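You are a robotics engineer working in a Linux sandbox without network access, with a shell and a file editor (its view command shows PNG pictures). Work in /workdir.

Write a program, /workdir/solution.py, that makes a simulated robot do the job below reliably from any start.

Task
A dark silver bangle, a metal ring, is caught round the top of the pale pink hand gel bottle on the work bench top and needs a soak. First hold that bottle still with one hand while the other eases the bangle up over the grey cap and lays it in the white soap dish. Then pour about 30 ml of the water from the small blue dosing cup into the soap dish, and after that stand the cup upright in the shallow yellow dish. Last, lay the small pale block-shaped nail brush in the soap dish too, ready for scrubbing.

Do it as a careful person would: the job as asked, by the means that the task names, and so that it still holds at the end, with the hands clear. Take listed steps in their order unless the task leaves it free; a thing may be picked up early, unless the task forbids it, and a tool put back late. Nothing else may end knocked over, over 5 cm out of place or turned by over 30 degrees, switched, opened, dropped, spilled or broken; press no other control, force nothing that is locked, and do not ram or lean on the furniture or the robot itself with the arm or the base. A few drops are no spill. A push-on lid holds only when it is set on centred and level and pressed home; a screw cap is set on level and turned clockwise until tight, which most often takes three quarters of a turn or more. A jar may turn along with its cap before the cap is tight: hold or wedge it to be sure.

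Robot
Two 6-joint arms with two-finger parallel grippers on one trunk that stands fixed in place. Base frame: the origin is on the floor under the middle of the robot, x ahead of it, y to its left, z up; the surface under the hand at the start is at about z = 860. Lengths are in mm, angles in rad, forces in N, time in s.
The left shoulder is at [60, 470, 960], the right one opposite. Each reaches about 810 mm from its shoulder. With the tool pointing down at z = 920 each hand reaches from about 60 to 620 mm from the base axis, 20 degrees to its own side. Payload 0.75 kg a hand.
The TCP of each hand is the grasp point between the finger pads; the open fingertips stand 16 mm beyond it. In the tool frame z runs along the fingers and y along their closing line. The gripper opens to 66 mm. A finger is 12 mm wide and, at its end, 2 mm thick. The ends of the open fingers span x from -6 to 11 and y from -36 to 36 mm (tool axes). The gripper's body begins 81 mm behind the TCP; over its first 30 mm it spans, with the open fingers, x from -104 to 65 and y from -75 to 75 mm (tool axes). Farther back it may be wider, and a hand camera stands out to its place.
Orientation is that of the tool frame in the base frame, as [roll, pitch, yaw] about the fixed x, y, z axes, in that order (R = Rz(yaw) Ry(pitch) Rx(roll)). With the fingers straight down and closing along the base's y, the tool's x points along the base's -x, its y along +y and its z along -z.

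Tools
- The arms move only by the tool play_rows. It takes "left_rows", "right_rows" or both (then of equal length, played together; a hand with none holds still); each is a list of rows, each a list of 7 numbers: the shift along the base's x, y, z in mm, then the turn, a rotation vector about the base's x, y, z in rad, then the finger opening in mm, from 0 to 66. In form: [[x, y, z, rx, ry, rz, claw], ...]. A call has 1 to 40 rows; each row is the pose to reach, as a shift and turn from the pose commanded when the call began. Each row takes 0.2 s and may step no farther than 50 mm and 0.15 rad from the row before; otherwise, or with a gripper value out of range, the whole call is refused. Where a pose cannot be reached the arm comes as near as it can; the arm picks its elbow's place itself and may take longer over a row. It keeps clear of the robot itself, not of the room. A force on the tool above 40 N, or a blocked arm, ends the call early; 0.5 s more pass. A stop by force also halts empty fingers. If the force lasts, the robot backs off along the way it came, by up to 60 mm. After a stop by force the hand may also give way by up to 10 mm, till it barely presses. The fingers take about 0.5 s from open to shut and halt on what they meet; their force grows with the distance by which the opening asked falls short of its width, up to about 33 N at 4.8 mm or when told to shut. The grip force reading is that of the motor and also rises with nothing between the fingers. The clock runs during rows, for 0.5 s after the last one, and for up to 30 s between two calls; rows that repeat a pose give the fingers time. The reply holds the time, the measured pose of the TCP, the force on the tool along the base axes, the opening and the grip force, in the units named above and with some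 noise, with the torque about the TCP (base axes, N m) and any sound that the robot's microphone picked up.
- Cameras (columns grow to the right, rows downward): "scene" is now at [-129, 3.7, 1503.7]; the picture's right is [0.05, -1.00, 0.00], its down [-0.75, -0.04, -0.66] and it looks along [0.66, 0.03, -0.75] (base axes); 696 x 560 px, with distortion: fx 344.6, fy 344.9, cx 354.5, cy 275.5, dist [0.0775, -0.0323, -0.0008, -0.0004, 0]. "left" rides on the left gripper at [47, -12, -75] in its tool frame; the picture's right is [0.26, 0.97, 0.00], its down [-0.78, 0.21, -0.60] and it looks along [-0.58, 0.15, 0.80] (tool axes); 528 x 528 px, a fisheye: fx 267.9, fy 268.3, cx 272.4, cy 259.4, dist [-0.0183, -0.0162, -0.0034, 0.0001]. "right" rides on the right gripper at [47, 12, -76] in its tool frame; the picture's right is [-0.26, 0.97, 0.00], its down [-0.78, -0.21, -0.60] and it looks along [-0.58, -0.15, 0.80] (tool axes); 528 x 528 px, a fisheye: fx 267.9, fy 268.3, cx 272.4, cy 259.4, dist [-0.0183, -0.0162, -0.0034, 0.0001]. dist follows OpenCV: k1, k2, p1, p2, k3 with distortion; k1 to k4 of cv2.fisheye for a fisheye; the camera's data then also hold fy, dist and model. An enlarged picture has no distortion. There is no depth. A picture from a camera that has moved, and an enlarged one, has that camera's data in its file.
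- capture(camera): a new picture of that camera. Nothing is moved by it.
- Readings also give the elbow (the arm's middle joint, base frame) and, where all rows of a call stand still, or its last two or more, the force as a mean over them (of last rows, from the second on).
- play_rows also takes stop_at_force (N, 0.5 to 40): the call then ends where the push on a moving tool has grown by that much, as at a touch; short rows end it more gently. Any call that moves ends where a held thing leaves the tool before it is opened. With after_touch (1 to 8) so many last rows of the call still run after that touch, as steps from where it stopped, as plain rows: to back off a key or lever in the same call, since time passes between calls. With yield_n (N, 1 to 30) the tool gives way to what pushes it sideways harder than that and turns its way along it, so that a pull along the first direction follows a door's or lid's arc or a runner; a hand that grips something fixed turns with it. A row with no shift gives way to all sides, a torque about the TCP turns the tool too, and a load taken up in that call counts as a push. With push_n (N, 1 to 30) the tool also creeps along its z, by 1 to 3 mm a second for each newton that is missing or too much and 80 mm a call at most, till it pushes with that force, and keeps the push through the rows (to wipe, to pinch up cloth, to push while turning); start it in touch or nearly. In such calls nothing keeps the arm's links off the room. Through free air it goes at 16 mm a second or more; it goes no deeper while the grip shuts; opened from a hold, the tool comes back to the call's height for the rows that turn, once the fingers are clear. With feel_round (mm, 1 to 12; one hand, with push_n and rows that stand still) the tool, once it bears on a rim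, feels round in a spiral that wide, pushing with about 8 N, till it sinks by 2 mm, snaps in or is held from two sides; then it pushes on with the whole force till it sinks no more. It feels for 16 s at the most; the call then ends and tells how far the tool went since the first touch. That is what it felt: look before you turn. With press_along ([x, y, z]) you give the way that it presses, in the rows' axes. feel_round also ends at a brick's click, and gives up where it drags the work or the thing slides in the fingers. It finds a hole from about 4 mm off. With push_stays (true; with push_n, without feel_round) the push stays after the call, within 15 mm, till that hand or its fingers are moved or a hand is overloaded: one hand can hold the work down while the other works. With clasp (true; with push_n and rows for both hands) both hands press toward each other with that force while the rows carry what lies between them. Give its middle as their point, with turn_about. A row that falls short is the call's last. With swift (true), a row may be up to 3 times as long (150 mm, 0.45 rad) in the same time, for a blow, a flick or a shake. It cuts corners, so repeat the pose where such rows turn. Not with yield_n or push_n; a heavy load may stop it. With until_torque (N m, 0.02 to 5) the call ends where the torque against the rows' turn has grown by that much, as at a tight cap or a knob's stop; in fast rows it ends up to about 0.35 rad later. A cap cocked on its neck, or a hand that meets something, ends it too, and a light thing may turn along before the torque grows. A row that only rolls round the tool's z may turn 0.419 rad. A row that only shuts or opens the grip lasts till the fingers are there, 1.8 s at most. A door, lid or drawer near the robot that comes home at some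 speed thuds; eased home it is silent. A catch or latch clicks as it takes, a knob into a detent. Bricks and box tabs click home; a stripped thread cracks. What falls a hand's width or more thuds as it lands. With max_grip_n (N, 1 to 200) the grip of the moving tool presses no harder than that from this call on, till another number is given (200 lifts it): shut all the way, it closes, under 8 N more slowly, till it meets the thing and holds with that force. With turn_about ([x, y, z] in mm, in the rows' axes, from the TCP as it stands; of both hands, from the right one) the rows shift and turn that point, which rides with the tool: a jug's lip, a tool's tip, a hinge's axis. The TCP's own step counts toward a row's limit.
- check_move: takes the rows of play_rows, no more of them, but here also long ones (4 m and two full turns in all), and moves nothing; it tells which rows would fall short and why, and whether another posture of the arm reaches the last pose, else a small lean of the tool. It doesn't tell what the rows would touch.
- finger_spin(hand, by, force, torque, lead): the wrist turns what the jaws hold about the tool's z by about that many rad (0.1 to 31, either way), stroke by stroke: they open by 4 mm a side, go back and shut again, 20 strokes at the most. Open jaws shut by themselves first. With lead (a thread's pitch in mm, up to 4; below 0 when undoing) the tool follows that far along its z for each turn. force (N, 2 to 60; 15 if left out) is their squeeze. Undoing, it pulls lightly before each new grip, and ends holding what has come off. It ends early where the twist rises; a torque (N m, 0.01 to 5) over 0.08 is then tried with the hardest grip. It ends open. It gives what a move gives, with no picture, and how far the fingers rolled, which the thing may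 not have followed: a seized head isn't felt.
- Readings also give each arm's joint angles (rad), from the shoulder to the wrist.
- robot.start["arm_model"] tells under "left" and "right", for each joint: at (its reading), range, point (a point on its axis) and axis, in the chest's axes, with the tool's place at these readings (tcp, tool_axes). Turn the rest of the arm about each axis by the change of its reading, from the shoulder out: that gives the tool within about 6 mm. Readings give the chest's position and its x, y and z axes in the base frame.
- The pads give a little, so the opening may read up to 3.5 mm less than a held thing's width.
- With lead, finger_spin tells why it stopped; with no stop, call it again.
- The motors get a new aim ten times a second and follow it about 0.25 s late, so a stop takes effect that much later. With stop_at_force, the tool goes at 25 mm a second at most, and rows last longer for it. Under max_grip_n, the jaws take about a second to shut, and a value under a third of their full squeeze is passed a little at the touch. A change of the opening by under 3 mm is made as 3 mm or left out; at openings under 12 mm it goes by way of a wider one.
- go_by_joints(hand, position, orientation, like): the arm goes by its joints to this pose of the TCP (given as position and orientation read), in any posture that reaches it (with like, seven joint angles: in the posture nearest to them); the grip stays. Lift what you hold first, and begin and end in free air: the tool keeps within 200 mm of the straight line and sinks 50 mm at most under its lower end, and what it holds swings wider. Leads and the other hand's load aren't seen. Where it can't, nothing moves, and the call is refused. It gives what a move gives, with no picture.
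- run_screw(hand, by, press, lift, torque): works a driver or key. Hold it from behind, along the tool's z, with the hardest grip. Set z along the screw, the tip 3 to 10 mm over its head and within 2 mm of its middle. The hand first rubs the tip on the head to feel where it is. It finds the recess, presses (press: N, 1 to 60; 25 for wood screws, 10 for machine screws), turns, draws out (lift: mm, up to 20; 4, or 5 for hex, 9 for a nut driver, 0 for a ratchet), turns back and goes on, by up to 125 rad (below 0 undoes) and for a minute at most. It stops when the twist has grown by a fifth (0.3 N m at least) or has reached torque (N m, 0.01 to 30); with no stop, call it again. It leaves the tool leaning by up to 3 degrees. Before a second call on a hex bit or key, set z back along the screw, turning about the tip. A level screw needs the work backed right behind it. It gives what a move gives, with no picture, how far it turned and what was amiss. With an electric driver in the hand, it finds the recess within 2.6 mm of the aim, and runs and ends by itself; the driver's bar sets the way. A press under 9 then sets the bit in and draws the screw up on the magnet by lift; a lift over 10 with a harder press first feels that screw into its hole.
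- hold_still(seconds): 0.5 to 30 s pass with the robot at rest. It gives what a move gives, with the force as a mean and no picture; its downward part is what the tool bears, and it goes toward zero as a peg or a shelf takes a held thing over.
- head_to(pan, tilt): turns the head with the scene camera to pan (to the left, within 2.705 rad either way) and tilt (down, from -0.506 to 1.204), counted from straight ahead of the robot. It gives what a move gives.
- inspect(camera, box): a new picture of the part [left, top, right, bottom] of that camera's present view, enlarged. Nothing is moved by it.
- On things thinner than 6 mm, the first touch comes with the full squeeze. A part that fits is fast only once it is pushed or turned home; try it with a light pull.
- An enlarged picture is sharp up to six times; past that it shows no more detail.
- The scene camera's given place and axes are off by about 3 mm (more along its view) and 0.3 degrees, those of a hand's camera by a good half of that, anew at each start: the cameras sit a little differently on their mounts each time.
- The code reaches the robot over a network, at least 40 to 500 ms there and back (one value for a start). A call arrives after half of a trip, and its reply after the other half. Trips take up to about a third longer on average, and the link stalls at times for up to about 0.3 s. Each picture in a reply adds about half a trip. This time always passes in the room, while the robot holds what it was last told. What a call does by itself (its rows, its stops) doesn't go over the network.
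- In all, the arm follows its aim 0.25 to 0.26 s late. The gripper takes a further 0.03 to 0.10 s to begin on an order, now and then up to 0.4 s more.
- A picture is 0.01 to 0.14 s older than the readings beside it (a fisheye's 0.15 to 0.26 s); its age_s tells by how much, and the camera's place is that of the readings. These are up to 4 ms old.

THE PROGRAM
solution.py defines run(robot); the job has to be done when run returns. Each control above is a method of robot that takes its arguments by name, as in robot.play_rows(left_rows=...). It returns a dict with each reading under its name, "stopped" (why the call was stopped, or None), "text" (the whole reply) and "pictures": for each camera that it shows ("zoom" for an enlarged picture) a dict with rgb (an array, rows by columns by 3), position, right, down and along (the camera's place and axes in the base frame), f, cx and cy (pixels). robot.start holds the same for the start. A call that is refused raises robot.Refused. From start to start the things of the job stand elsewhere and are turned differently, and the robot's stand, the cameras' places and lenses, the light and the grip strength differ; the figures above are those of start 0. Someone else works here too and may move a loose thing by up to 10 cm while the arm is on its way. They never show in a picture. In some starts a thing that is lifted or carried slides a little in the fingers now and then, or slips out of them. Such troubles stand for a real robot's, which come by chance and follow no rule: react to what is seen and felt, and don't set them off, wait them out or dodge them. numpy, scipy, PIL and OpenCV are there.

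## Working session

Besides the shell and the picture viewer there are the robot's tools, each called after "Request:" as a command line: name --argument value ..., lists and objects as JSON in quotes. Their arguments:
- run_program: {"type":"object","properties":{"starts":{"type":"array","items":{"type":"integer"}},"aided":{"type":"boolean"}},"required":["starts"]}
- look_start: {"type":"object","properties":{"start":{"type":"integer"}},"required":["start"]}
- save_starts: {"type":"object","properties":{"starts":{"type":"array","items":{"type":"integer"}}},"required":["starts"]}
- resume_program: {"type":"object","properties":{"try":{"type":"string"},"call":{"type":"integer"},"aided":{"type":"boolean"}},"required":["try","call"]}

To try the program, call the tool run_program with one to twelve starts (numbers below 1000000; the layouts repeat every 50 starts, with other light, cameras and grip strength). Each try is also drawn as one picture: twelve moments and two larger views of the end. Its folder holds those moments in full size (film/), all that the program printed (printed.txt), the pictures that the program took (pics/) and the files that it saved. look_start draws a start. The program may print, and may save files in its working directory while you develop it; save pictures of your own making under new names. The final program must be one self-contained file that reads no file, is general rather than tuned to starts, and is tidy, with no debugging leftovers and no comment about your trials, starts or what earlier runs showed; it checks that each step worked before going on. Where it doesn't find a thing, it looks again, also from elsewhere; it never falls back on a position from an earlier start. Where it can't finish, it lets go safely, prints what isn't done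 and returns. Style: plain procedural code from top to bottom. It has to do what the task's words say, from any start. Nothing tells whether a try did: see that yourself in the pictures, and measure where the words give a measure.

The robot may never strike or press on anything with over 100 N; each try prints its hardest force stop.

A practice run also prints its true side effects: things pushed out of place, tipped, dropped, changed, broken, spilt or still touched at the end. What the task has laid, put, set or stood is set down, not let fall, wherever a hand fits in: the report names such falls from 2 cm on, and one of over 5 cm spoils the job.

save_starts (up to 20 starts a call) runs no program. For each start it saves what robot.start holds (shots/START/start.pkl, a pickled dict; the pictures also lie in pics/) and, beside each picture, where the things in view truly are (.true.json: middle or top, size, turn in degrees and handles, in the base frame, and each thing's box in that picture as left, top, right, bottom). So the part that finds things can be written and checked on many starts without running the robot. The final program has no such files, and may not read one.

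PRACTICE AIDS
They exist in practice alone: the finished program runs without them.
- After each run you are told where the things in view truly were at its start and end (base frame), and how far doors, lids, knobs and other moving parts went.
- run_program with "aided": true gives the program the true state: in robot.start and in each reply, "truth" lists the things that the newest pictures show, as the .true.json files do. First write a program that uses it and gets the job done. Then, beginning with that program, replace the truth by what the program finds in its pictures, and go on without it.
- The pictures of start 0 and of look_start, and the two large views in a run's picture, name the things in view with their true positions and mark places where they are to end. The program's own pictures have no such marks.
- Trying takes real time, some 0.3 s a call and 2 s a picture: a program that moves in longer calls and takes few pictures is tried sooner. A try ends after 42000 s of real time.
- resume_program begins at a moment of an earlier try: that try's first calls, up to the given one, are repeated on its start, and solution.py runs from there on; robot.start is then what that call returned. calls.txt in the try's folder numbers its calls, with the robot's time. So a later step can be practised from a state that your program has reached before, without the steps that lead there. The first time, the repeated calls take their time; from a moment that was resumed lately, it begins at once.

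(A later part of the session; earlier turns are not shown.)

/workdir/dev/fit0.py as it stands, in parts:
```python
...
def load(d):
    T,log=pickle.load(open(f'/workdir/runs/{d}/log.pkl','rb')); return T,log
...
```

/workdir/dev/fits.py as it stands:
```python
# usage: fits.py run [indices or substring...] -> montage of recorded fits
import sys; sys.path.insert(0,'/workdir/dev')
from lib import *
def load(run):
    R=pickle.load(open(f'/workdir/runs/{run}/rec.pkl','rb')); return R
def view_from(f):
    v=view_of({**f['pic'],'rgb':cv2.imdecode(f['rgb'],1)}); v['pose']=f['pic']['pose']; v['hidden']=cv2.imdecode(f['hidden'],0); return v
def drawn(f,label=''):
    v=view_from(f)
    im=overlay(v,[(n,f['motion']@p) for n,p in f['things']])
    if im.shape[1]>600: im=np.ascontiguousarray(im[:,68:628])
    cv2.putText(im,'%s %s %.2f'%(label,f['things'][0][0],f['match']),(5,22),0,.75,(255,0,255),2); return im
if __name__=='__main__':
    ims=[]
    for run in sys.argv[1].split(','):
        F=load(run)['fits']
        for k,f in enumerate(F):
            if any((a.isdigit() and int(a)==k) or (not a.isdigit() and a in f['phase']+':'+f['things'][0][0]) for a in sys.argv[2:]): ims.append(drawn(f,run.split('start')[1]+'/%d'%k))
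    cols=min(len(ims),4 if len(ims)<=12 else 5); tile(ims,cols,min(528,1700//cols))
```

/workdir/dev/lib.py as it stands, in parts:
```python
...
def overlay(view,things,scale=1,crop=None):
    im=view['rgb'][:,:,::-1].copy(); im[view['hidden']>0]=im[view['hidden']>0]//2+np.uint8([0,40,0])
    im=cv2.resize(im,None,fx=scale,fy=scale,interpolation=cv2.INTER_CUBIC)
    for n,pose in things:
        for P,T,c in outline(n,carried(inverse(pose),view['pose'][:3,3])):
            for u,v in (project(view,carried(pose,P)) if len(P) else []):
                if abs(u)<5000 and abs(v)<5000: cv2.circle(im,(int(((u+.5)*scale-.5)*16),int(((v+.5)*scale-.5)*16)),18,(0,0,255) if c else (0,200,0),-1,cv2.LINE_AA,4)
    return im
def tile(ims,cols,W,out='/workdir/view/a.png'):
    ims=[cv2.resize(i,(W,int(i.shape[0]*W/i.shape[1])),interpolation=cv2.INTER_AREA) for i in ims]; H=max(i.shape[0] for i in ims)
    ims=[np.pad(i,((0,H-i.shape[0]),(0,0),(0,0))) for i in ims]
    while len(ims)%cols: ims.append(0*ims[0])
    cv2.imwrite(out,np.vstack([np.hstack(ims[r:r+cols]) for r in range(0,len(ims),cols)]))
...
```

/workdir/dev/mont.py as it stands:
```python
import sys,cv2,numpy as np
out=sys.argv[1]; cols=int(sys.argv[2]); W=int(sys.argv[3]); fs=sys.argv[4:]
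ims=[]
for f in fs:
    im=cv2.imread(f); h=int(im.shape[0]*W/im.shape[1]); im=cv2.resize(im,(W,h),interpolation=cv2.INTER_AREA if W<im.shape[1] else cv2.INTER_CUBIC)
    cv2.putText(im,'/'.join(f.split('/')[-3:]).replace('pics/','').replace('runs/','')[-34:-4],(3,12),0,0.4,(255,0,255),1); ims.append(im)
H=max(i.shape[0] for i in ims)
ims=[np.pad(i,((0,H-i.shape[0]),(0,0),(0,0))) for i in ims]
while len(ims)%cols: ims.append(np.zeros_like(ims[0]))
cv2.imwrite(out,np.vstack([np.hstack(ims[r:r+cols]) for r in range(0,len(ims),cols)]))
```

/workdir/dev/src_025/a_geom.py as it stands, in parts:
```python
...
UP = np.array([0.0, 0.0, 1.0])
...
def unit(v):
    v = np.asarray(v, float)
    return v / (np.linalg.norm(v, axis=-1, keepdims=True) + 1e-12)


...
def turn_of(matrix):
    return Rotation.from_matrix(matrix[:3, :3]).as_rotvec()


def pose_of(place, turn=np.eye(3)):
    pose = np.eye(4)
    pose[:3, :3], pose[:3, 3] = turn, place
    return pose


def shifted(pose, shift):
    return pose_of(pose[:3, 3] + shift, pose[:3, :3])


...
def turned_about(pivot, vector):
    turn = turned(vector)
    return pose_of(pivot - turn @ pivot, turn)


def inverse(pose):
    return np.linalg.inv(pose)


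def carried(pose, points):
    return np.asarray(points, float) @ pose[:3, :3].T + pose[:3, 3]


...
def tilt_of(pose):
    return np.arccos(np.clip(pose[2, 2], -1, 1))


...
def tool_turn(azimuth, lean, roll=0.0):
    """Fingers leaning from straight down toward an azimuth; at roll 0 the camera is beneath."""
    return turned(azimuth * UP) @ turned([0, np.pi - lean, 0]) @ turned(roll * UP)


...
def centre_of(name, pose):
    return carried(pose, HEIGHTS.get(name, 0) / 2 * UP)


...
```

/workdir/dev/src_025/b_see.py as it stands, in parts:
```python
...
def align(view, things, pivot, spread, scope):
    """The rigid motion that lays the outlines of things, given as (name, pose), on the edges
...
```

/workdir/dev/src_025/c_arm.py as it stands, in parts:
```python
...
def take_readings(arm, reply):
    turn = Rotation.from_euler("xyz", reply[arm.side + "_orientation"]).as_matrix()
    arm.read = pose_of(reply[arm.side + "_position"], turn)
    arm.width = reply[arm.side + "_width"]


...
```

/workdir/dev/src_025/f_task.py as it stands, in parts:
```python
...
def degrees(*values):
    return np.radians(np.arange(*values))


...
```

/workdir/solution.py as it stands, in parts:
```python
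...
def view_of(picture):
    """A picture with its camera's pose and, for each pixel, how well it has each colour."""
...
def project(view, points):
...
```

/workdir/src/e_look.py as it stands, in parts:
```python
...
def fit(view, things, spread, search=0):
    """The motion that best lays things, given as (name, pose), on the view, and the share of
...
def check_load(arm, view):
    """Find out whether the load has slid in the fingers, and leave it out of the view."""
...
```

View /workdir/runs/027_start617/film.png

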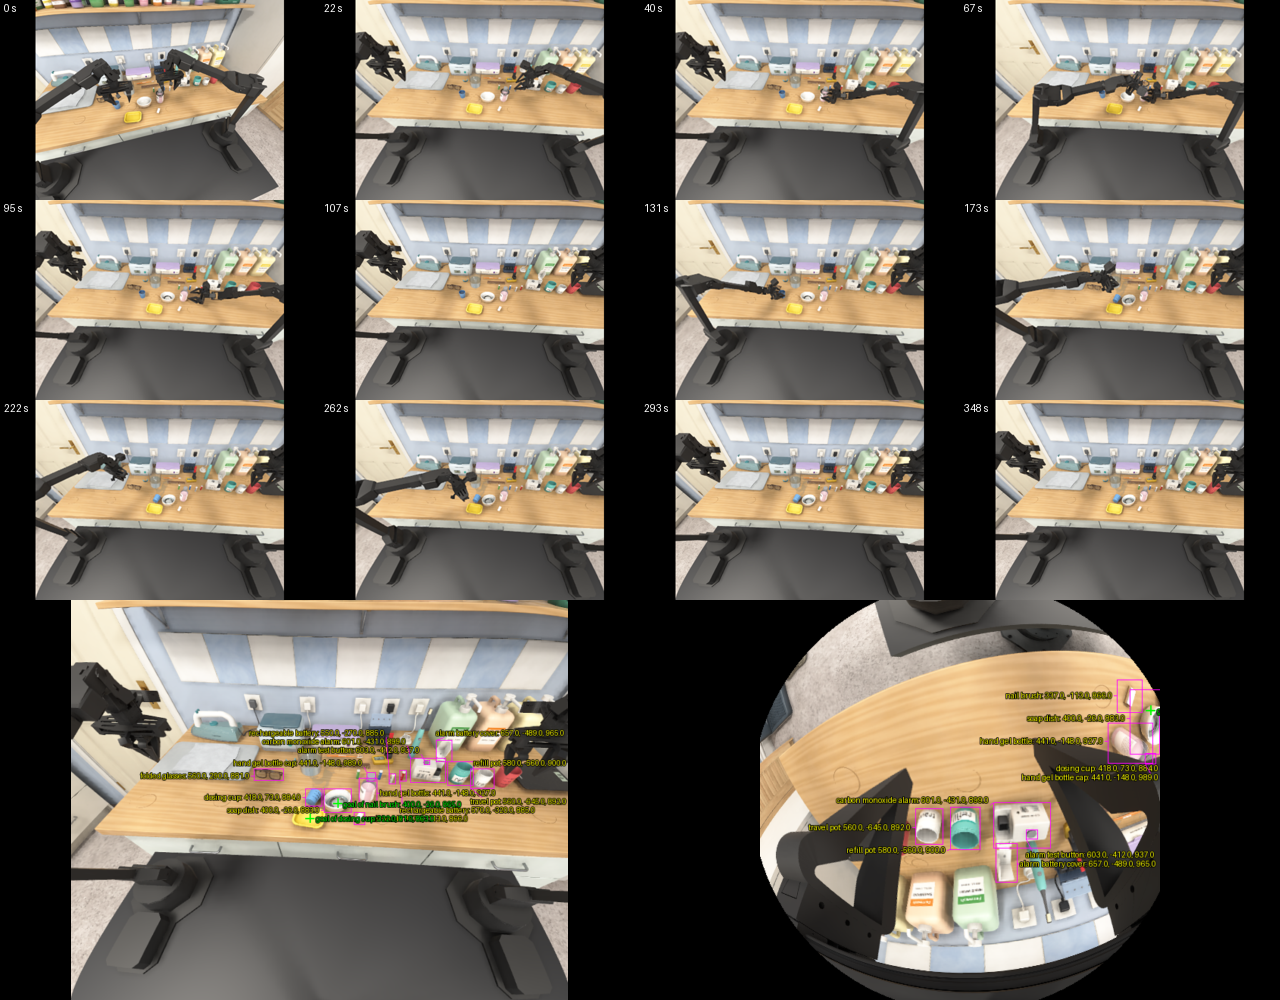

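```bash
cd /workdir; d=runs/027_start617/pics; python dev/mont.py view/a.png 3 528 $d/078_left.png $d/083_left.png $d/087_left.png $d/090_left.png $d/102_zoom.png $d/104_zoom.png; cat $d/090_left.json | head -c 900; echo; cat dev/z_watch.py; cat dev/z_rec.py
```

```text
{"position": [357.2, 19.2, 980.0], "right": [0.5096, 0.8501, -0.1331], "down": [0.2275, 0.016, 0.9737], "along": [0.8298, -0.5265, -0.1853], "f": 267.9, "cx": 272.4, "cy": 259.4, "fy": 268.3, "dist": [-0.0183, -0.0162, -0.0034, 0.0001], "model": "fisheye", "age_s": 0.196}


# ======================= development: watch a pour from the right hand
def run(robot):
    r = robot.play_rows(right_rows=[[0, 0, 0, 0, 0, 0, 66]])
    def arm_of(side, claw):
        arm = SimpleNamespace(robot=robot, side=side, claw=claw, error=np.zeros(12), doubt=READING_DOUBT, slack=np.zeros(6), load=None, hold=None)
        take_readings(arm, r); return arm
    left, right = arm_of('left', 0), arm_of('right', 66)
    move(right, pose_of([375, -60, BENCH + 230], tool_turn(0.85, 1.3)), 45, 0)
    move(right, pose_of([385, -55, BENCH + 135], tool_turn(0.85, 1.5)), 30, 2)
    v = view_of(robot.capture(camera='right')['pictures']['right'])
    c = project(v, [450, 20, BENCH + 65])[0]
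    box = [int(x) for x in np.clip([*(c - 75), *(c + 75)], 0, 527)]
    robot.inspect(camera='right', box=box)
    axis = left.read[:3, 2]
    for total, n in ((0.30, 4), (0.20, 3), (0.20, 3), (0.15, 2)):
        robot.play_rows(left_rows=[[0, 0, 0, *map(float, axis * total * (k + 1) / n), 0] for k in range(n)])
        robot.inspect(camera='right', box=box)
        robot.hold_still(seconds=0.5)
        robot.inspect(camera='right', box=box)
    robot.hold_still(seconds=2)
    robot.inspect(camera='right', box=box)
    robot.capture(camera='right')


# ======================= development recorder (not part of the final program)
import sys, pickle, time, traceback
REC = SimpleNamespace(lines=[], fits=[], t=0.0, calls=0, truth=[], job=None, quiet=None)
np.set_printoptions(suppress=True, linewidth=200, precision=1)
def _phase():
    f = sys._getframe(); n = []
    while f and f.f_code.co_name != 'managed': n.append(f.f_code.co_name); f = f.f_back
    return '/'.join(x for x in n[::-1] if not x.startswith(('_', '<')) and x not in ('approach', 'reach', 'play', 'move'))
def _note(*a): REC.lines.append('%5.1f #%d ' % (REC.t, REC.calls) + ' '.join(map(str, a)))
def _wrap():
    g = globals(); o = {k: g[k] for k in ('fit', 'look', 'move', 'set_claw', 'water_seen', 'check_load', 'cheapest', 'handiest', 'run', 'survey', 'seen_in_soap_dish')}
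    def _keep(view, things, spread, search, m, s, tail=''):
        pic = {k: v for k, v in view.items() if k in ('position', 'right', 'down', 'along', 'f', 'fy', 'cx', 'cy', 'dist', 'model', 'pose')}
        REC.fits.append(dict(pic=pic, rgb=view['rgb'], read=getattr(REC, 'read', None), hidden=view['hidden'].copy(), things=list(things), spread=spread, search=search, motion=m, match=s, phase=_phase() + tail, t=REC.t))
    def _fit(view, things, spread, search=0):
        m, s = o['fit'](view, things, spread, search); c = centre_of(*things[0])
        if REC.quiet is not None: REC.quiet.append(s); return m, s
        _note('FIT', len(REC.fits), _phase(), things[0][0], 'match %.2f' % s, 'd', carried(m, c) - c, 'rot', np.degrees(turn_of(m)), 'search %d' % search)
        _keep(view, things, spread, search, m, s)
        return m, s
    def _look(job, arm, name):
        REC.read = arm.read
        o['look'](job, arm, name); e = influence(arm.side, arm.read) @ arm.error; _note('   err', arm.side[0], e[:3], np.degrees(e[3:]), 'joints', np.degrees(arm.error[:6]), 'cart', arm.error[6:9])
    def _move(arm, goal, speed=30.0, rest=1):
        o['move'](arm, goal, speed, rest); t = tool_of(arm)
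        _note('move', _phase(), arm.side[0], 'to', goal[:3, 3] - BENCH * UP, 'miss(tool)', carried(inverse(goal), t[:3, 3]), '%.1fdeg' % np.degrees(np.linalg.norm(step_between(goal, t)[3:])), 'w %.1f' % arm.width, 'F', REC.force)
    def _set_claw(arm, opening, force=None):
        o['set_claw'](arm, opening, force); _note('CLAW', _phase(), arm.side[0], '%.1f' % opening, force, '-> %.1f' % arm.width, 'grip', REC.grip)
    def _water_seen(view, cup):
        w = o['water_seen'](view, cup); _note('WATER %.1f' % w, 'tilt %.1f' % np.degrees(tilt_of(cup))); return w
    def _cheapest(job, arm, options, width, touched=(), limit=COST_LIMIT):
        c, poses = best_of(job, arm.side, room_for(job, arm, touched), options, end_points(arm, width)); p = poses[-1]
        _note('plan', _phase(), arm.side[0], 'cost %.1f az %.0f lean %.0f reach %.0f' % (c, np.degrees(bearing(p[:, 2])), np.degrees(np.arccos(np.clip(-p[2, 2], -1, 1))), max(np.linalg.norm(wrist_of(arm.side, q)) for q in poses)))
        if c > limit: raise Setback("no free way")
        return poses
    def _handiest(job, name, grasps):
        r = o['handiest'](job, name, grasps); p = r[2]
        _note('plan', _phase(), r[0].side[0], 'width %.0f az %.0f lean %.0f' % (r[4], np.degrees(bearing(p[:, 2])), np.degrees(np.arccos(np.clip(-p[2, 2], -1, 1))))); return r
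    def _check_load(arm, view):
        h = arm.hold; REC.quiet = []; hid = view['hidden'].copy()
        try: o['check_load'](arm, view)
        finally: q, REC.quiet = REC.quiet, None
        c = centre_of(arm.load, arm.hold)
        _note('HOLD', len(REC.fits), _phase(), arm.load, 'matches', '%.2f>%.2f' % (q[0], max(q[1:])), 'kept' if h is arm.hold else 'd %s rot %s' % (c - centre_of(arm.load, h), np.degrees(turn_of(arm.hold @ inverse(h)))), 'w %.1f' % arm.width)
        _keep({**view, 'pose': arm.eye, 'hidden': hid}, [(arm.load, h)], None, 0, arm.hold @ inverse(h), max(q), '/check_load')
    def _survey(job, *needed):
        REC.job = job; s = o['survey'](job, *needed)
        _note('THINGS', {n: (p[:3, 3] - BENCH * UP).round().astype(int).tolist() for n, p in job.things.items()})
        if not job.holder: REC.clutter = job.clutter.data.astype(np.int16)
        return s
    def _seen_in_soap_dish(job, scene, name):
        p = o['seen_in_soap_dish'](job, scene, name); _note('INDISH', name, p is not None); return p
    class _Robot:
        def __init__(self, robot): self.robot, self.start, self.Refused = robot, robot.start, robot.Refused
        def __getattr__(self, name):
            def _call(**k):
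                r = getattr(self.robot, name)(**k); REC.calls += 1; REC.t = r.get('time', REC.t)
                for h in ('left', 'right'):
                    if h + '_rows' in k: REC.force, REC.grip = np.array(r[h + '_contact_force']), r[h + '_grip_force']
                if r.get('stopped'): _note('STOPPED', r['stopped'])
                for line in r.get('text', '').splitlines():
                    if any(w in line.lower() for w in ('sound', 'heard', 'thud', 'click', 'short')): _note('TEXT', line[:200])
                if r.get('truth'): REC.truth.append((REC.t, REC.calls, r['truth']))
                return r
            return _call
    def _print(*a): _note('PRINT', *a); __import__('builtins').print('%.0f' % REC.t, *a)
    def _run(robot):
        try: o['run'](_Robot(robot))
        except Exception: _print(traceback.format_exc())
        finally:
            open('log.txt', 'w').write('\n'.join(REC.lines) + '\n')
            for f in REC.fits: f['rgb'] = cv2.imencode('.png', f['rgb'], [cv2.IMWRITE_PNG_COMPRESSION, 1])[1]; f['hidden'] = cv2.imencode('.png', f['hidden'])[1]
            pickle.dump(dict(fits=REC.fits, truth=REC.truth, clutter=getattr(REC, 'clutter', None)), open('rec.pkl', 'wb'))
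    g.update(_ROBOT=_Robot, fit=_fit, look=_look, move=_move, set_claw=_set_claw, water_seen=_water_seen, cheapest=_cheapest, handiest=_handiest, check_load=_check_load, run=_run, survey=_survey, print=_print, seen_in_soap_dish=_seen_in_soap_dish)
_wrap()
```

View /workdir/view/a.png

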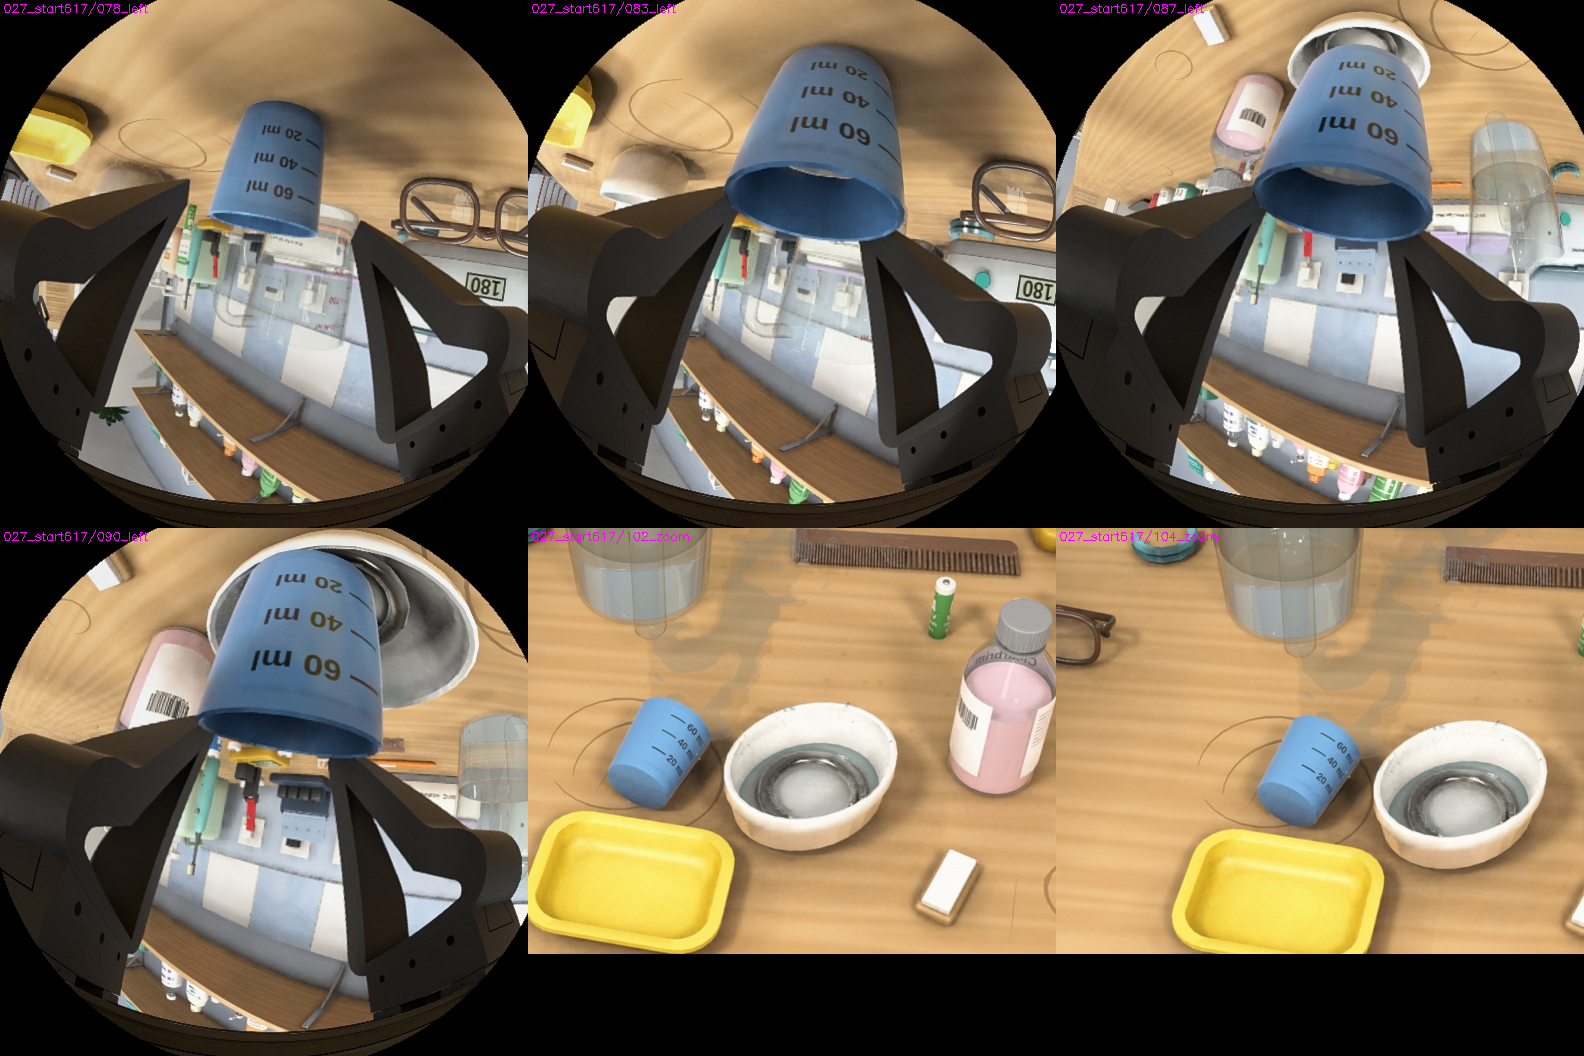

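```bash
cd /workdir; cat > dev/z_peek.py <<'EOF'


# ======================= development: look at a moment of an earlier try
def run(robot):
    np.set_printoptions(suppress=True, precision=2, linewidth=200)
    s = robot.start
    print({k: s[k] for k in s if k.startswith('left_') and 'joint' not in k}, s.get('time'))
    r = robot.capture(camera='left')
    print([t for t in r.get('truth', []) if 'cup' in str(t.get('name')) or 'soap' in str(t.get('name'))])
    r = robot.capture(camera='scene')
    print([t for t in r.get('truth', []) if 'dosing' in str(t.get('name')) or 'soap' in str(t.get('name'))])
    c = project(view_of(r['pictures']['scene']), s['left_position'])[0]
    robot.inspect(camera='scene', box=[int(c[0] - 58), int(c[1] - 40), int(c[0] + 58), int(c[1] + 54)])
EOF
cat src/[a-y]_*.py dev/z_peek.py > solution.py
```

```text
(no output)
```

Request:
resume_program --try "runs/027_start617" --call 71 --aided true

```text
start 617: the program ran to its end; ended at 162 s after 3 calls; force stops 0; side effects: dosecup tipped; soapdish was pushed out of place; dosecup is still touched; picture: runs/028_start617/film.png
truly, at the start (base frame, mm): hand gel bottle middle [440.0, -150.0, 926.0], turned 90.0 degrees; silver bangle middle [440.0, -150.0, 955.0], turned 90.0 degrees; soap dish top [435.0, -17.0, 865.0], turned -91.0 degrees; dosing cup middle [456.0, 197.0, 888.0], turned 26.0 degrees; soap dish middle [435.0, -17.0, 883.0], turned -91.0 degrees; coin dish top [322.0, 81.0, 863.0], turned -98.0 degrees; nail brush middle [337.0, -113.0, 866.0], turned -26.0 degrees; hand gel bottle cap middle [440.0, -150.0, 988.0], turned 90.0 degrees; coin dish middle [322.0, 81.0, 870.0], turned -98.0 degrees; rechargeable battery middle [550.0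, -170.0, 885.0], turned 90.0 degrees; rechargeable battery middle [550.0, -270.0, 885.0], turned 90.0 degrees; rechargeable battery middle [570.0, -220.0, 885.0], turned 90.0 degrees; rechargeable battery middle [570.0, -120.0, 885.0], turned 90.0 degrees; rechargeable battery middle [570.0, -320.0, 885.0], turned 90.0 degrees; measuring jug middle [600.0, 100.0, 932.0], turned -170.0 degrees; folded glasses middle [560.0, 290.0, 881.0], turned -98.0 degrees
truly, at the end (base frame, mm): hand gel bottle middle [441.0, -148.0, 927.0], turned 90.0 degrees; silver bangle middle [400.0, -28.0, 872.0], turned 97.0 degrees; soap dish top [400.0, -26.0, 865.0], turned -53.0 degrees; dosing cup middle [408.0, -58.0, 942.0], turned 147.0 degrees; soap dish middle [400.0, -26.0, 883.0], turned -53.0 degrees; coin dish top [322.0, 81.0, 863.0], turned -98.0 degrees; nail brush middle [337.0, -113.0, 866.0], turned -26.0 degrees; hand gel bottle cap middle [441.0, -148.0, 989.0], turned 90.0 degrees; coin dish middle [322.0, 81.0, 870.0], turned -98.0 degrees; rechargeable battery middle [570.0, -120.0, 885.0], turned 90.0 degrees; rechargeable battery middle [550.0, -170.0, 885.0], turned 90.0 degrees; measuring jug middle [600.0, 100.0, 932.0], turned -170.0 degrees; rechargeable battery middle [570.0, -220.0, 885.0], turned 90.0 degrees; comb middle [660.0, -100.0, 862.0], turned -92.0 degrees; rechargeable battery middle [550.0, -270.0, 885.0], turned 90.0 degrees; dental drawer middle [432.0, -100.0, 665.0], slid to 0.0 (shut 0.0, open 350.0)
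truly, parts that move: alarm test button slides from 0 (shut) to 3 (open) mm: -0 at the start, -0 to -0 on the way, -0 at the end; alarm battery cover turns from 0 (shut) to 165 (open) degrees: 165 at the start, 165 to 165 on the way, 165 at the end; dental drawer slides from 0 (shut) to 350 (open) mm: 0 at the start, 0 to 0 on the way, 0 at the end; ultrasonic start button slides from 0 (shut) to 3 (open) mm: -0 at the start, -0 to -0 on the way, -0 at the end; pegs drawer slides from 0 (shut) to 350 (open) mm: 0 at the start, 0 to 0 on the way, 0 at the end
{'left_position': [433.4, -19.4, 941.3], 'left_orientation': [-2.367, 0.028, -2.201], 'left_contact_force': [5.2, -9.1, -3.5], 'left_mean force': [6.0, -9.73, -3.41], 'left_wrist_torque': [-0.18, -0.07, -0.1], 'left_width': 44.5, 'left_grip_force': 10.3, 'left_elbow': [168.1, 297.9, 1187.8]} 161.6
[{'name': 'soap dish', 'top': [400.0, -26.0, 865.0], 'size': [70.0, 50.0], 'yaw': -53.0}, {'name': 'dosing cup', 'centre': [408.0, -58.0, 942.0], 'size': [52.0, 51.0, 55.0], 'yaw': 147.0, 'tilt': 72, 'foot_top_z': [899.0, 985.0]}, {'name': 'soap dish', 'centre': [400.0, -26.0, 883.0], 'size': [116.0, 90.0, 47.0], 'yaw': -53.0, 'tilt': 0, 'foot_top_z': [860.0, 907.0]}]
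[{'name': 'soap dish', 'top': [400.0, -26.0, 865.0], 'size': [70.0, 50.0], 'yaw': -53.0}, {'name': 'dosing cup', 'centre': [408.0, -58.0, 942.0], 'size': [52.0, 51.0, 55.0], 'yaw': 147.0, 'tilt': 72, 'foot_top_z': [899.0, 985.0]}, {'name': 'soap dish', 'centre': [400.0, -26.0, 883.0], 'size': [116.0, 90.0, 47.0], 'yaw': -53.0, 'tilt': 0, 'foot_top_z': [860.0, 907.0]}]
```

```bash
cd /workdir; ls runs/028_start617/pics | grep -v json | tail -5; d=runs/028_start617/pics; python dev/mont.py view/a.png 2 700 $(ls $d/*_left.png | tail -1) $(ls $d/*_zoom.png | tail -1)
```

```text
095_left.png
096_scene.png
097_zoom.png
```

View /workdir/view/a.png

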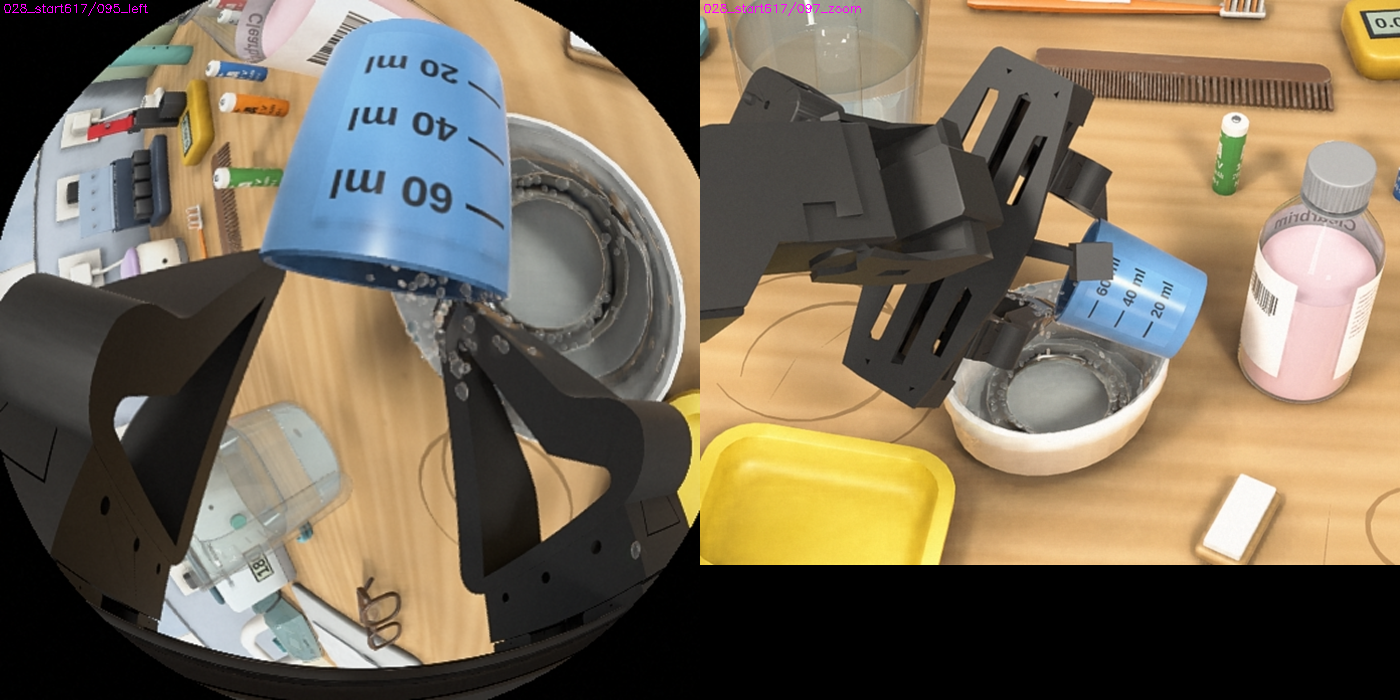

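```bash
cd /workdir; export OMP_NUM_THREADS=1 OPENBLAS_NUM_THREADS=1; cat dev/lib.py | head -40; cat dev/cuphold.py | head -50; ls runs/027_start617/pics/*.json | head -5; cat runs/027_start617/pics/000_left.json; head -3 runs/027_start617/calls.txt
```

```text
import glob, pickle, json, sys, time
for f in sorted(glob.glob('/workdir/src/[a-y]_*.py')): exec(compile(open(f).read(),f,'exec'),globals())
np.set_printoptions(suppress=True,linewidth=200,precision=2)
NAMES={'bottle':'hand gel bottle','cup':'dosing cup','soap dish':'soap dish','yellow dish':'coin dish','brush':'nail brush','bangle':'silver bangle'}
def truth_poses(things):
    T={t['name']:t for t in things if 'centre' in t}; o={}
    for n,m in NAMES.items():
        if m in T:
            c=T[m]['centre']; o[n]=pose_of([c[0],c[1],c[2]+0.5 if n=='bangle' else T[m]['foot_top_z'][0]],turned(np.radians(T[m]['yaw'])*UP))
    return o
def shot(i):
    s=pickle.load(open(f'/workdir/shots/{i}/start.pkl','rb'))
    th=[t for c in('scene','left','right') for t in json.load(open(f'/workdir/shots/{i}/pics/000_{c}.true.json'))['things']]
    return s,truth_poses(th),th
def overlay(view,things,scale=1,crop=None):
    im=view['rgb'][:,:,::-1].copy(); im[view['hidden']>0]=im[view['hidden']>0]//2+np.uint8([0,40,0])
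    im=cv2.resize(im,None,fx=scale,fy=scale,interpolation=cv2.INTER_CUBIC)
    for n,pose in things:
        for P,T,c in outline(n,carried(inverse(pose),view['pose'][:3,3])):
            for u,v in (project(view,carried(pose,P)) if len(P) else []):
                if abs(u)<5000 and abs(v)<5000: cv2.circle(im,(int(((u+.5)*scale-.5)*16),int(((v+.5)*scale-.5)*16)),18,(0,0,255) if c else (0,200,0),-1,cv2.LINE_AA,4)
    return im
def tile(ims,cols,W,out='/workdir/view/a.png'):
    ims=[cv2.resize(i,(W,int(i.shape[0]*W/i.shape[1])),interpolation=cv2.INTER_AREA) for i in ims]; H=max(i.shape[0] for i in ims)
    ims=[np.pad(i,((0,H-i.shape[0]),(0,0),(0,0))) for i in ims]
    while len(ims)%cols: ims.append(0*ims[0])
    cv2.imwrite(out,np.vstack([np.hstack(ims[r:r+cols]) for r in range(0,len(ims),cols)]))
def pz(r): return list(r['pictures'].values())[0]
COL=[(200,0,0),(0,0,220),(0,150,0),(150,0,150),(0,150,200),(90,90,90)]
def plot(series,title='',W=800,H=190,xs=None,dots=True):
    im=np.full((H,W,3),255,np.uint8); a=np.concatenate([np.ravel(s) for s in series]); lo,hi=np.nanmin(a),np.nanmax(a); hi+=1e-9
    X=[np.arange(len(s)) for s in series] if xs is None else xs; x0,x1=min(np.min(x) for x in X),max(np.max(x) for x in X)+1e-9
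    st=10**np.floor(np.log10((hi-lo)/2)); st*=1 if (hi-lo)/st<7 else 2 if (hi-lo)/st<14 else 5
    Y=lambda v:H-12-(v-lo)/(hi-lo)*(H-24)
    for g in np.arange(np.ceil(lo/st),hi/st)*st:
        cv2.line(im,(40,int(Y(g))),(W,int(Y(g))),(220,220,220)); cv2.putText(im,'%g'%round(g,4),(0,int(Y(g))+4),0,.35,(0,0,0))
    for k,(s,x) in enumerate(zip(series,X)):
        P=np.stack([40+(np.array(x)-x0)/(x1-x0)*(W-45),Y(np.array(s))],1); P=P[np.isfinite(P).all(1)].astype(np.int32)
        cv2.polylines(im,[P],False,COL[k%6],1,cv2.LINE_AA)
        if dots:
import sys; sys.path.insert(0,'/workdir/dev')
from fits import *
def cases(runs,name='cup'):
    for run in runs:
        R=load(run); F=R['fits']
        for k,f in enumerate(F):
            if 'check_load' in f['phase'] and f['things'][0][0]==name:
                tr=min(R['truth'],key=lambda x:abs(x[0]-f['t']))[2]; tr=tr['things'] if isinstance(tr,dict) else tr
                t=[x for x in tr if x['name']==NAMES[name]]
                nxt=F[k+1] if 'look' in f['phase'] else None
                tool=(nxt['motion'] is not None and inverse(nxt['motion'])@nxt['pic']['pose']@inverse(f['pic']['pose'])) if nxt else None
                yield run,k,f,(t[0] if t else None),tool
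if __name__=='__main__':
    for run,k,f,t,tool in cases(sys.argv[1].split(',')):
        h=f['motion']@f['things'][0][1]
        s='%s %d t%.0f m%.2f centre(tool) %s pitch %.1f'%(run[4:],k,f['t'],f['match'],carried(h,27.4*UP).round(1),np.degrees(np.arctan2(-h[0,2],-h[2,2])))
        if tool is not None and t: s+=' | true c(tool) %s tilt est %.0f true %d lean %.1f'%(carried(inverse(tool),t['centre']).round(1),np.degrees(tilt_of(tool@h)),t['tilt'],np.degrees(np.arccos(-tool[2,2])))
        print(s)
runs/027_start617/pics/000_left.json
runs/027_start617/pics/000_right.json
runs/027_start617/pics/000_scene.json
runs/027_start617/pics/005_scene.json
runs/027_start617/pics/006_zoom.json
{"position": [226.7, 87.6, 1187.1], "right": [-0.2547, 0.967, 0.0131], "down": [0.7804, 0.1975, 0.5934], "along": [0.5712, 0.1613, -0.8048], "f": 267.9, "cx": 272.4, "cy": 259.4, "fy": 268.3, "dist": [-0.0183, -0.0162, -0.0034, 0.0001], "model": "fisheye", "age_s": 0.194}1 1.4 s head_to
2 5.0 s play_rows
3 8.0 s play_rows
```

```bash
cd /workdir; export OMP_NUM_THREADS=1 OPENBLAS_NUM_THREADS=1; cat > dev/slides.py <<'EOF'
import sys; sys.path.insert(0,'/workdir/dev')
from lib import *
from PIL import Image
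s0=pickle.load(open('/workdir/shots/0/start.pkl','rb'))
_a=SimpleNamespace(side='left'); take_readings(_a,s0); MOUNT=inverse(_a.read)@view_of(s0['pictures']['left'])['pose']
def pic(f):
    p=json.load(open(f[:-4]+'.json')); p['rgb']=np.array(Image.open(f).convert('RGB')); return view_of(p)
def eye_of(d):
    v=pic(d+'/pics/000_left.png'); v['pose']=MOUNT
    m,s=align(v,[('fingers',np.eye(4))],np.zeros(3),[3,3,3,0,0,0],6)
    return inverse(m)@MOUNT if s>0.5 else MOUNT
def nominal(lean=0.92): return inverse(pose_of(38*UP,tool_turn(0,lean)))
def own(f,eye):
    v=pic(f); v['read']=v['pose']@inverse(MOUNT); v['pose']=eye; v['black']=v['hidden']; return v
def wide(v):
    best=(0,None); h=nominal()
    for pitch in (-.2,0,.2,.4):
        for sl in (0,8,16):
            g=shifted(turned_about(centre_of('cup',h),[0,pitch,0])@h,sl*UP)
            m,s=fit(v,[('cup',g)],[4,1.5,4,.15,.25,.08],0)
            if s>best[0]: best=(s,m@g)
    return best
def desc(h):
    hand=inverse(h); fwd=unit(hand[:3,2]*[1,1,0])
    return 'z %.1f back %.1f lean %.0f'%(hand[2,3],-hand[:3,3]@fwd,np.degrees(np.pi-tilt_of(hand)))
if __name__=='__main__':
    d='/workdir/runs/027_start617'; eye=eye_of(d); ims=[]
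    arm=SimpleNamespace(side='left',load='cup',hold=nominal(),eye=eye,error=np.zeros(12))
    for f in [d+'/pics/083_left.png',d+'/pics/087_left.png',d+'/pics/090_left.png','/workdir/runs/028_start617/pics/095_left.png']:
        v=own(f,eye); s,h=wide(v); arm.read=v['read']
        check_load(arm,pic(f))
        print(f[-12:],'wide %.2f'%s,desc(h),'| program',desc(arm.hold), 'centre',centre_of('cup',h))
        ims.append(overlay(v,[('cup',arm.hold)],1.5))
    tile(ims,2,700)
EOF
python dev/slides.py
```

```text
083_left.png wide 0.39 z 52.2 back 7.1 lean 44 | program z 38.0 back -0.0 lean 53 centre [11.59 -3.6  22.79]
087_left.png wide 0.38 z 49.5 back 0.9 lean 41 | program z 38.0 back -0.0 lean 53 centre [13.79 -4.38 17.32]
090_left.png wide 0.41 z 46.2 back -1.7 lean 42 | program z 38.0 back -0.0 lean 53 centre [14.16  0.29 12.71]
095_left.png wide 0.32 z 47.4 back 3.2 lean 79 | program z 64.1 back -14.3 lean 58 centre [19.04 -3.46  6.97]
```

View /workdir/view/a.png

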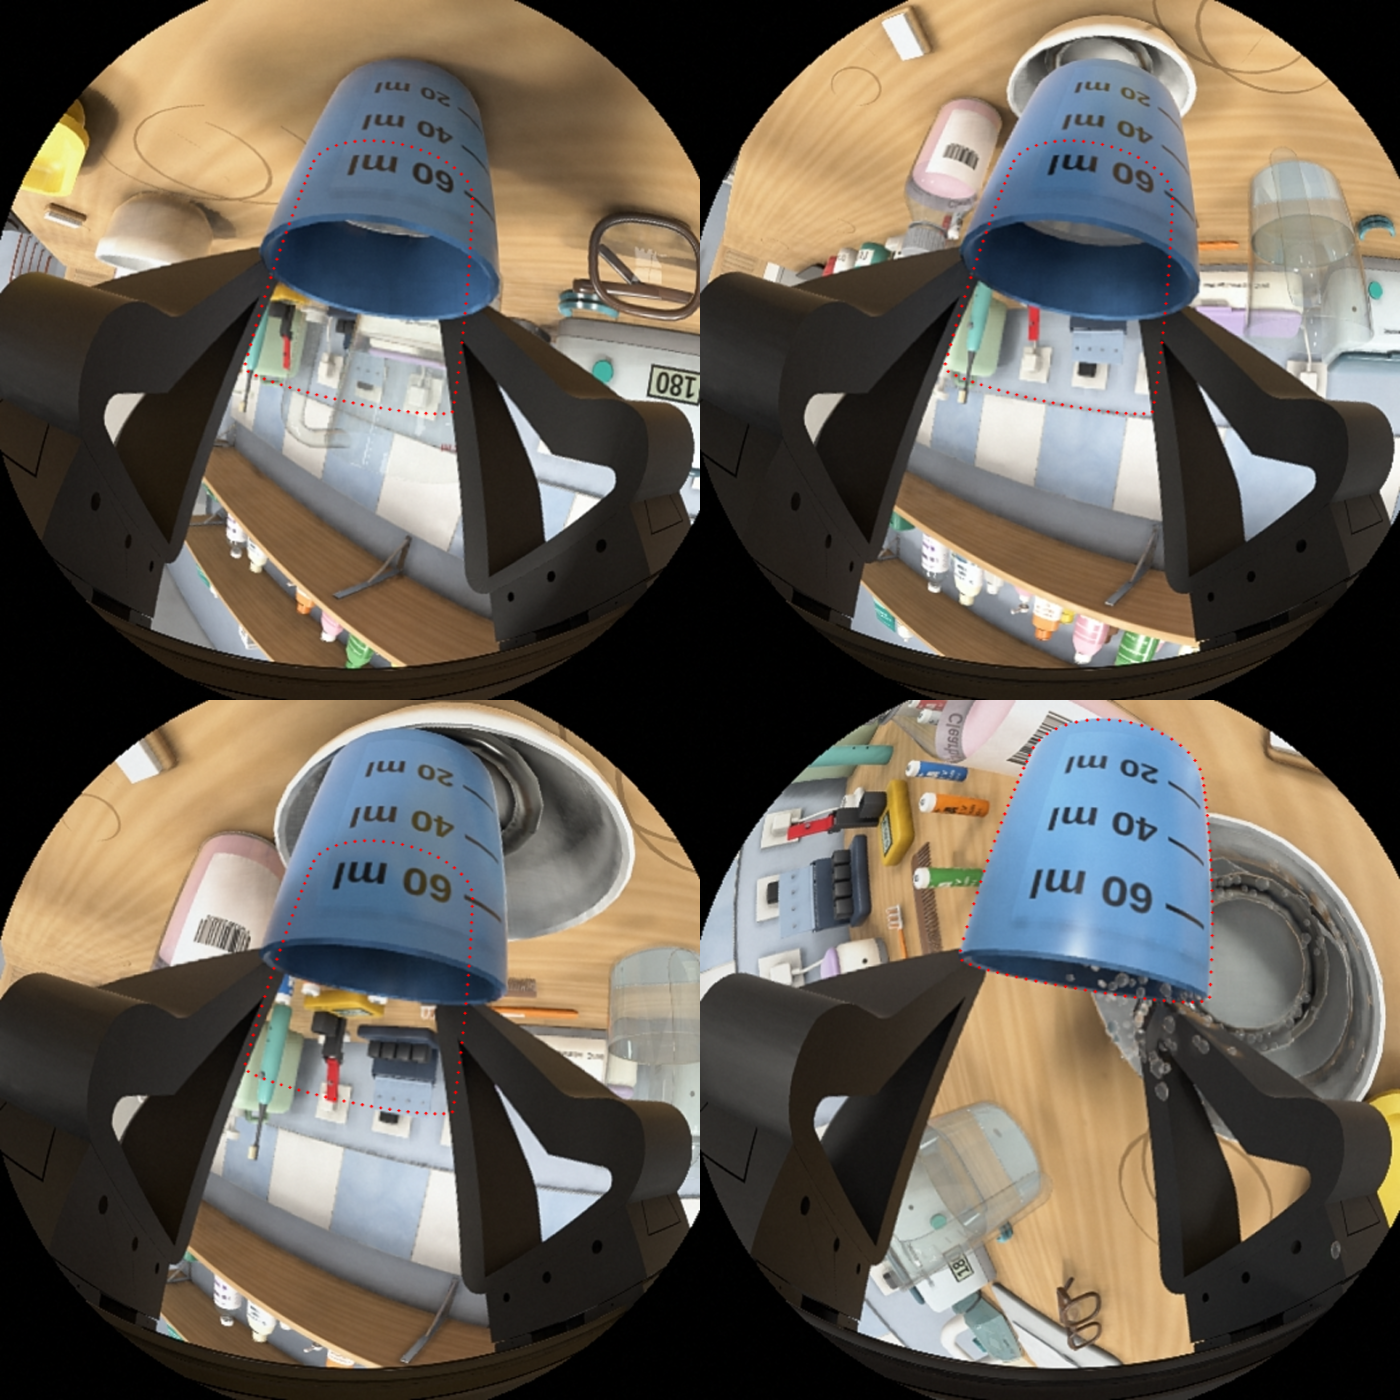

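```bash
cd /workdir; export OMP_NUM_THREADS=1 OPENBLAS_NUM_THREADS=1; cat > dev/s617.py <<'EOF'
import sys; sys.path.insert(0,'/workdir/dev')
from slides import *
d='/workdir/runs/027_start617'; eye=eye_of(d); ims=[]
print('eye-mount',(eye-MOUNT)[:3,3])
cup=pose_of([456,197,860.])
for n in ('073','076','078'):
    v=pic(f'{d}/pics/{n}_left.png'); read=v['pose']@inverse(MOUNT); v['pose']=read@eye
    m,s=fit(v,[('cup',cup)],[10,10,10,.05,.05,0],45)
    c=centre_of('cup',cup); print(n,'read',read[:3,3],'lean %.0f'%np.degrees(np.pi-tilt_of(read)),'match %.2f'%s,'d',carried(m,c)-c,'rot',np.degrees(turn_of(m)),'hand on cup',desc(inverse(read)@m@cup))
    ims.append(overlay(v,[('cup',m@cup)],1.5))
for n in ('083','087','090'):
    v=own(f'{d}/pics/{n}_left.png',eye); h=nominal(); best=(0,None)
    for pitch in (-.3,0,.3):
        g=turned_about(centre_of('cup',h),[0,pitch,0])@h
        m,s=fit(v,[('cup',g)],[6,1.5,6,.15,.25,.08],27)
        if s>best[0]: best=(s,m@g)
    print(n,'read',v['read'][:3,3],'match %.2f'%best[0],desc(best[1]),'centre',centre_of('cup',best[1]),'nominal',centre_of('cup',h)); ims.append(overlay(v,[('cup',best[1])],1.5))
tile(ims,3,530)
EOF
python dev/s617.py
```

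```text
eye-mount [-0.6  -0.18  1.82]
073 read [ 419.58  253.35 1050.58] lean 21 match 0.70 d [-6.64 11.85 -8.06] rot [3.54 1.73 0.01] hand on cup z 194.6 back 65.0 lean 25
076 read [417.55 234.68 943.97] lean 54 match 0.76 d [ -3.78 -13.21  -1.23] rot [ 0.19  1.23 -0.  ] hand on cup z 84.3 back 62.4 lean 54
078 read [434.53 218.14 924.78] lean 53 match 0.81 d [ -2.04 -12.37   0.28] rot [ 0.11  0.86 -0.  ] hand on cup z 64.1 back 39.1 lean 54
083 read [457.19 185.04 925.29] match 0.82 z 60.3 back -13.3 lean 42 centre [32.01 -0.48 15.38] nominal [8.43 0.   6.42]
087 read [ 394.81   19.1  1051.62] match 0.87 z 60.4 back -13.3 lean 42 centre [32.15 -0.55 15.37] nominal [8.43 0.   6.42]
090 read [429.62 -27.82 957.12] match 0.88 z 62.8 back -14.6 lean 54 centre [37.19 -1.29  8.97] nominal [8.43 0.   6.42]
```

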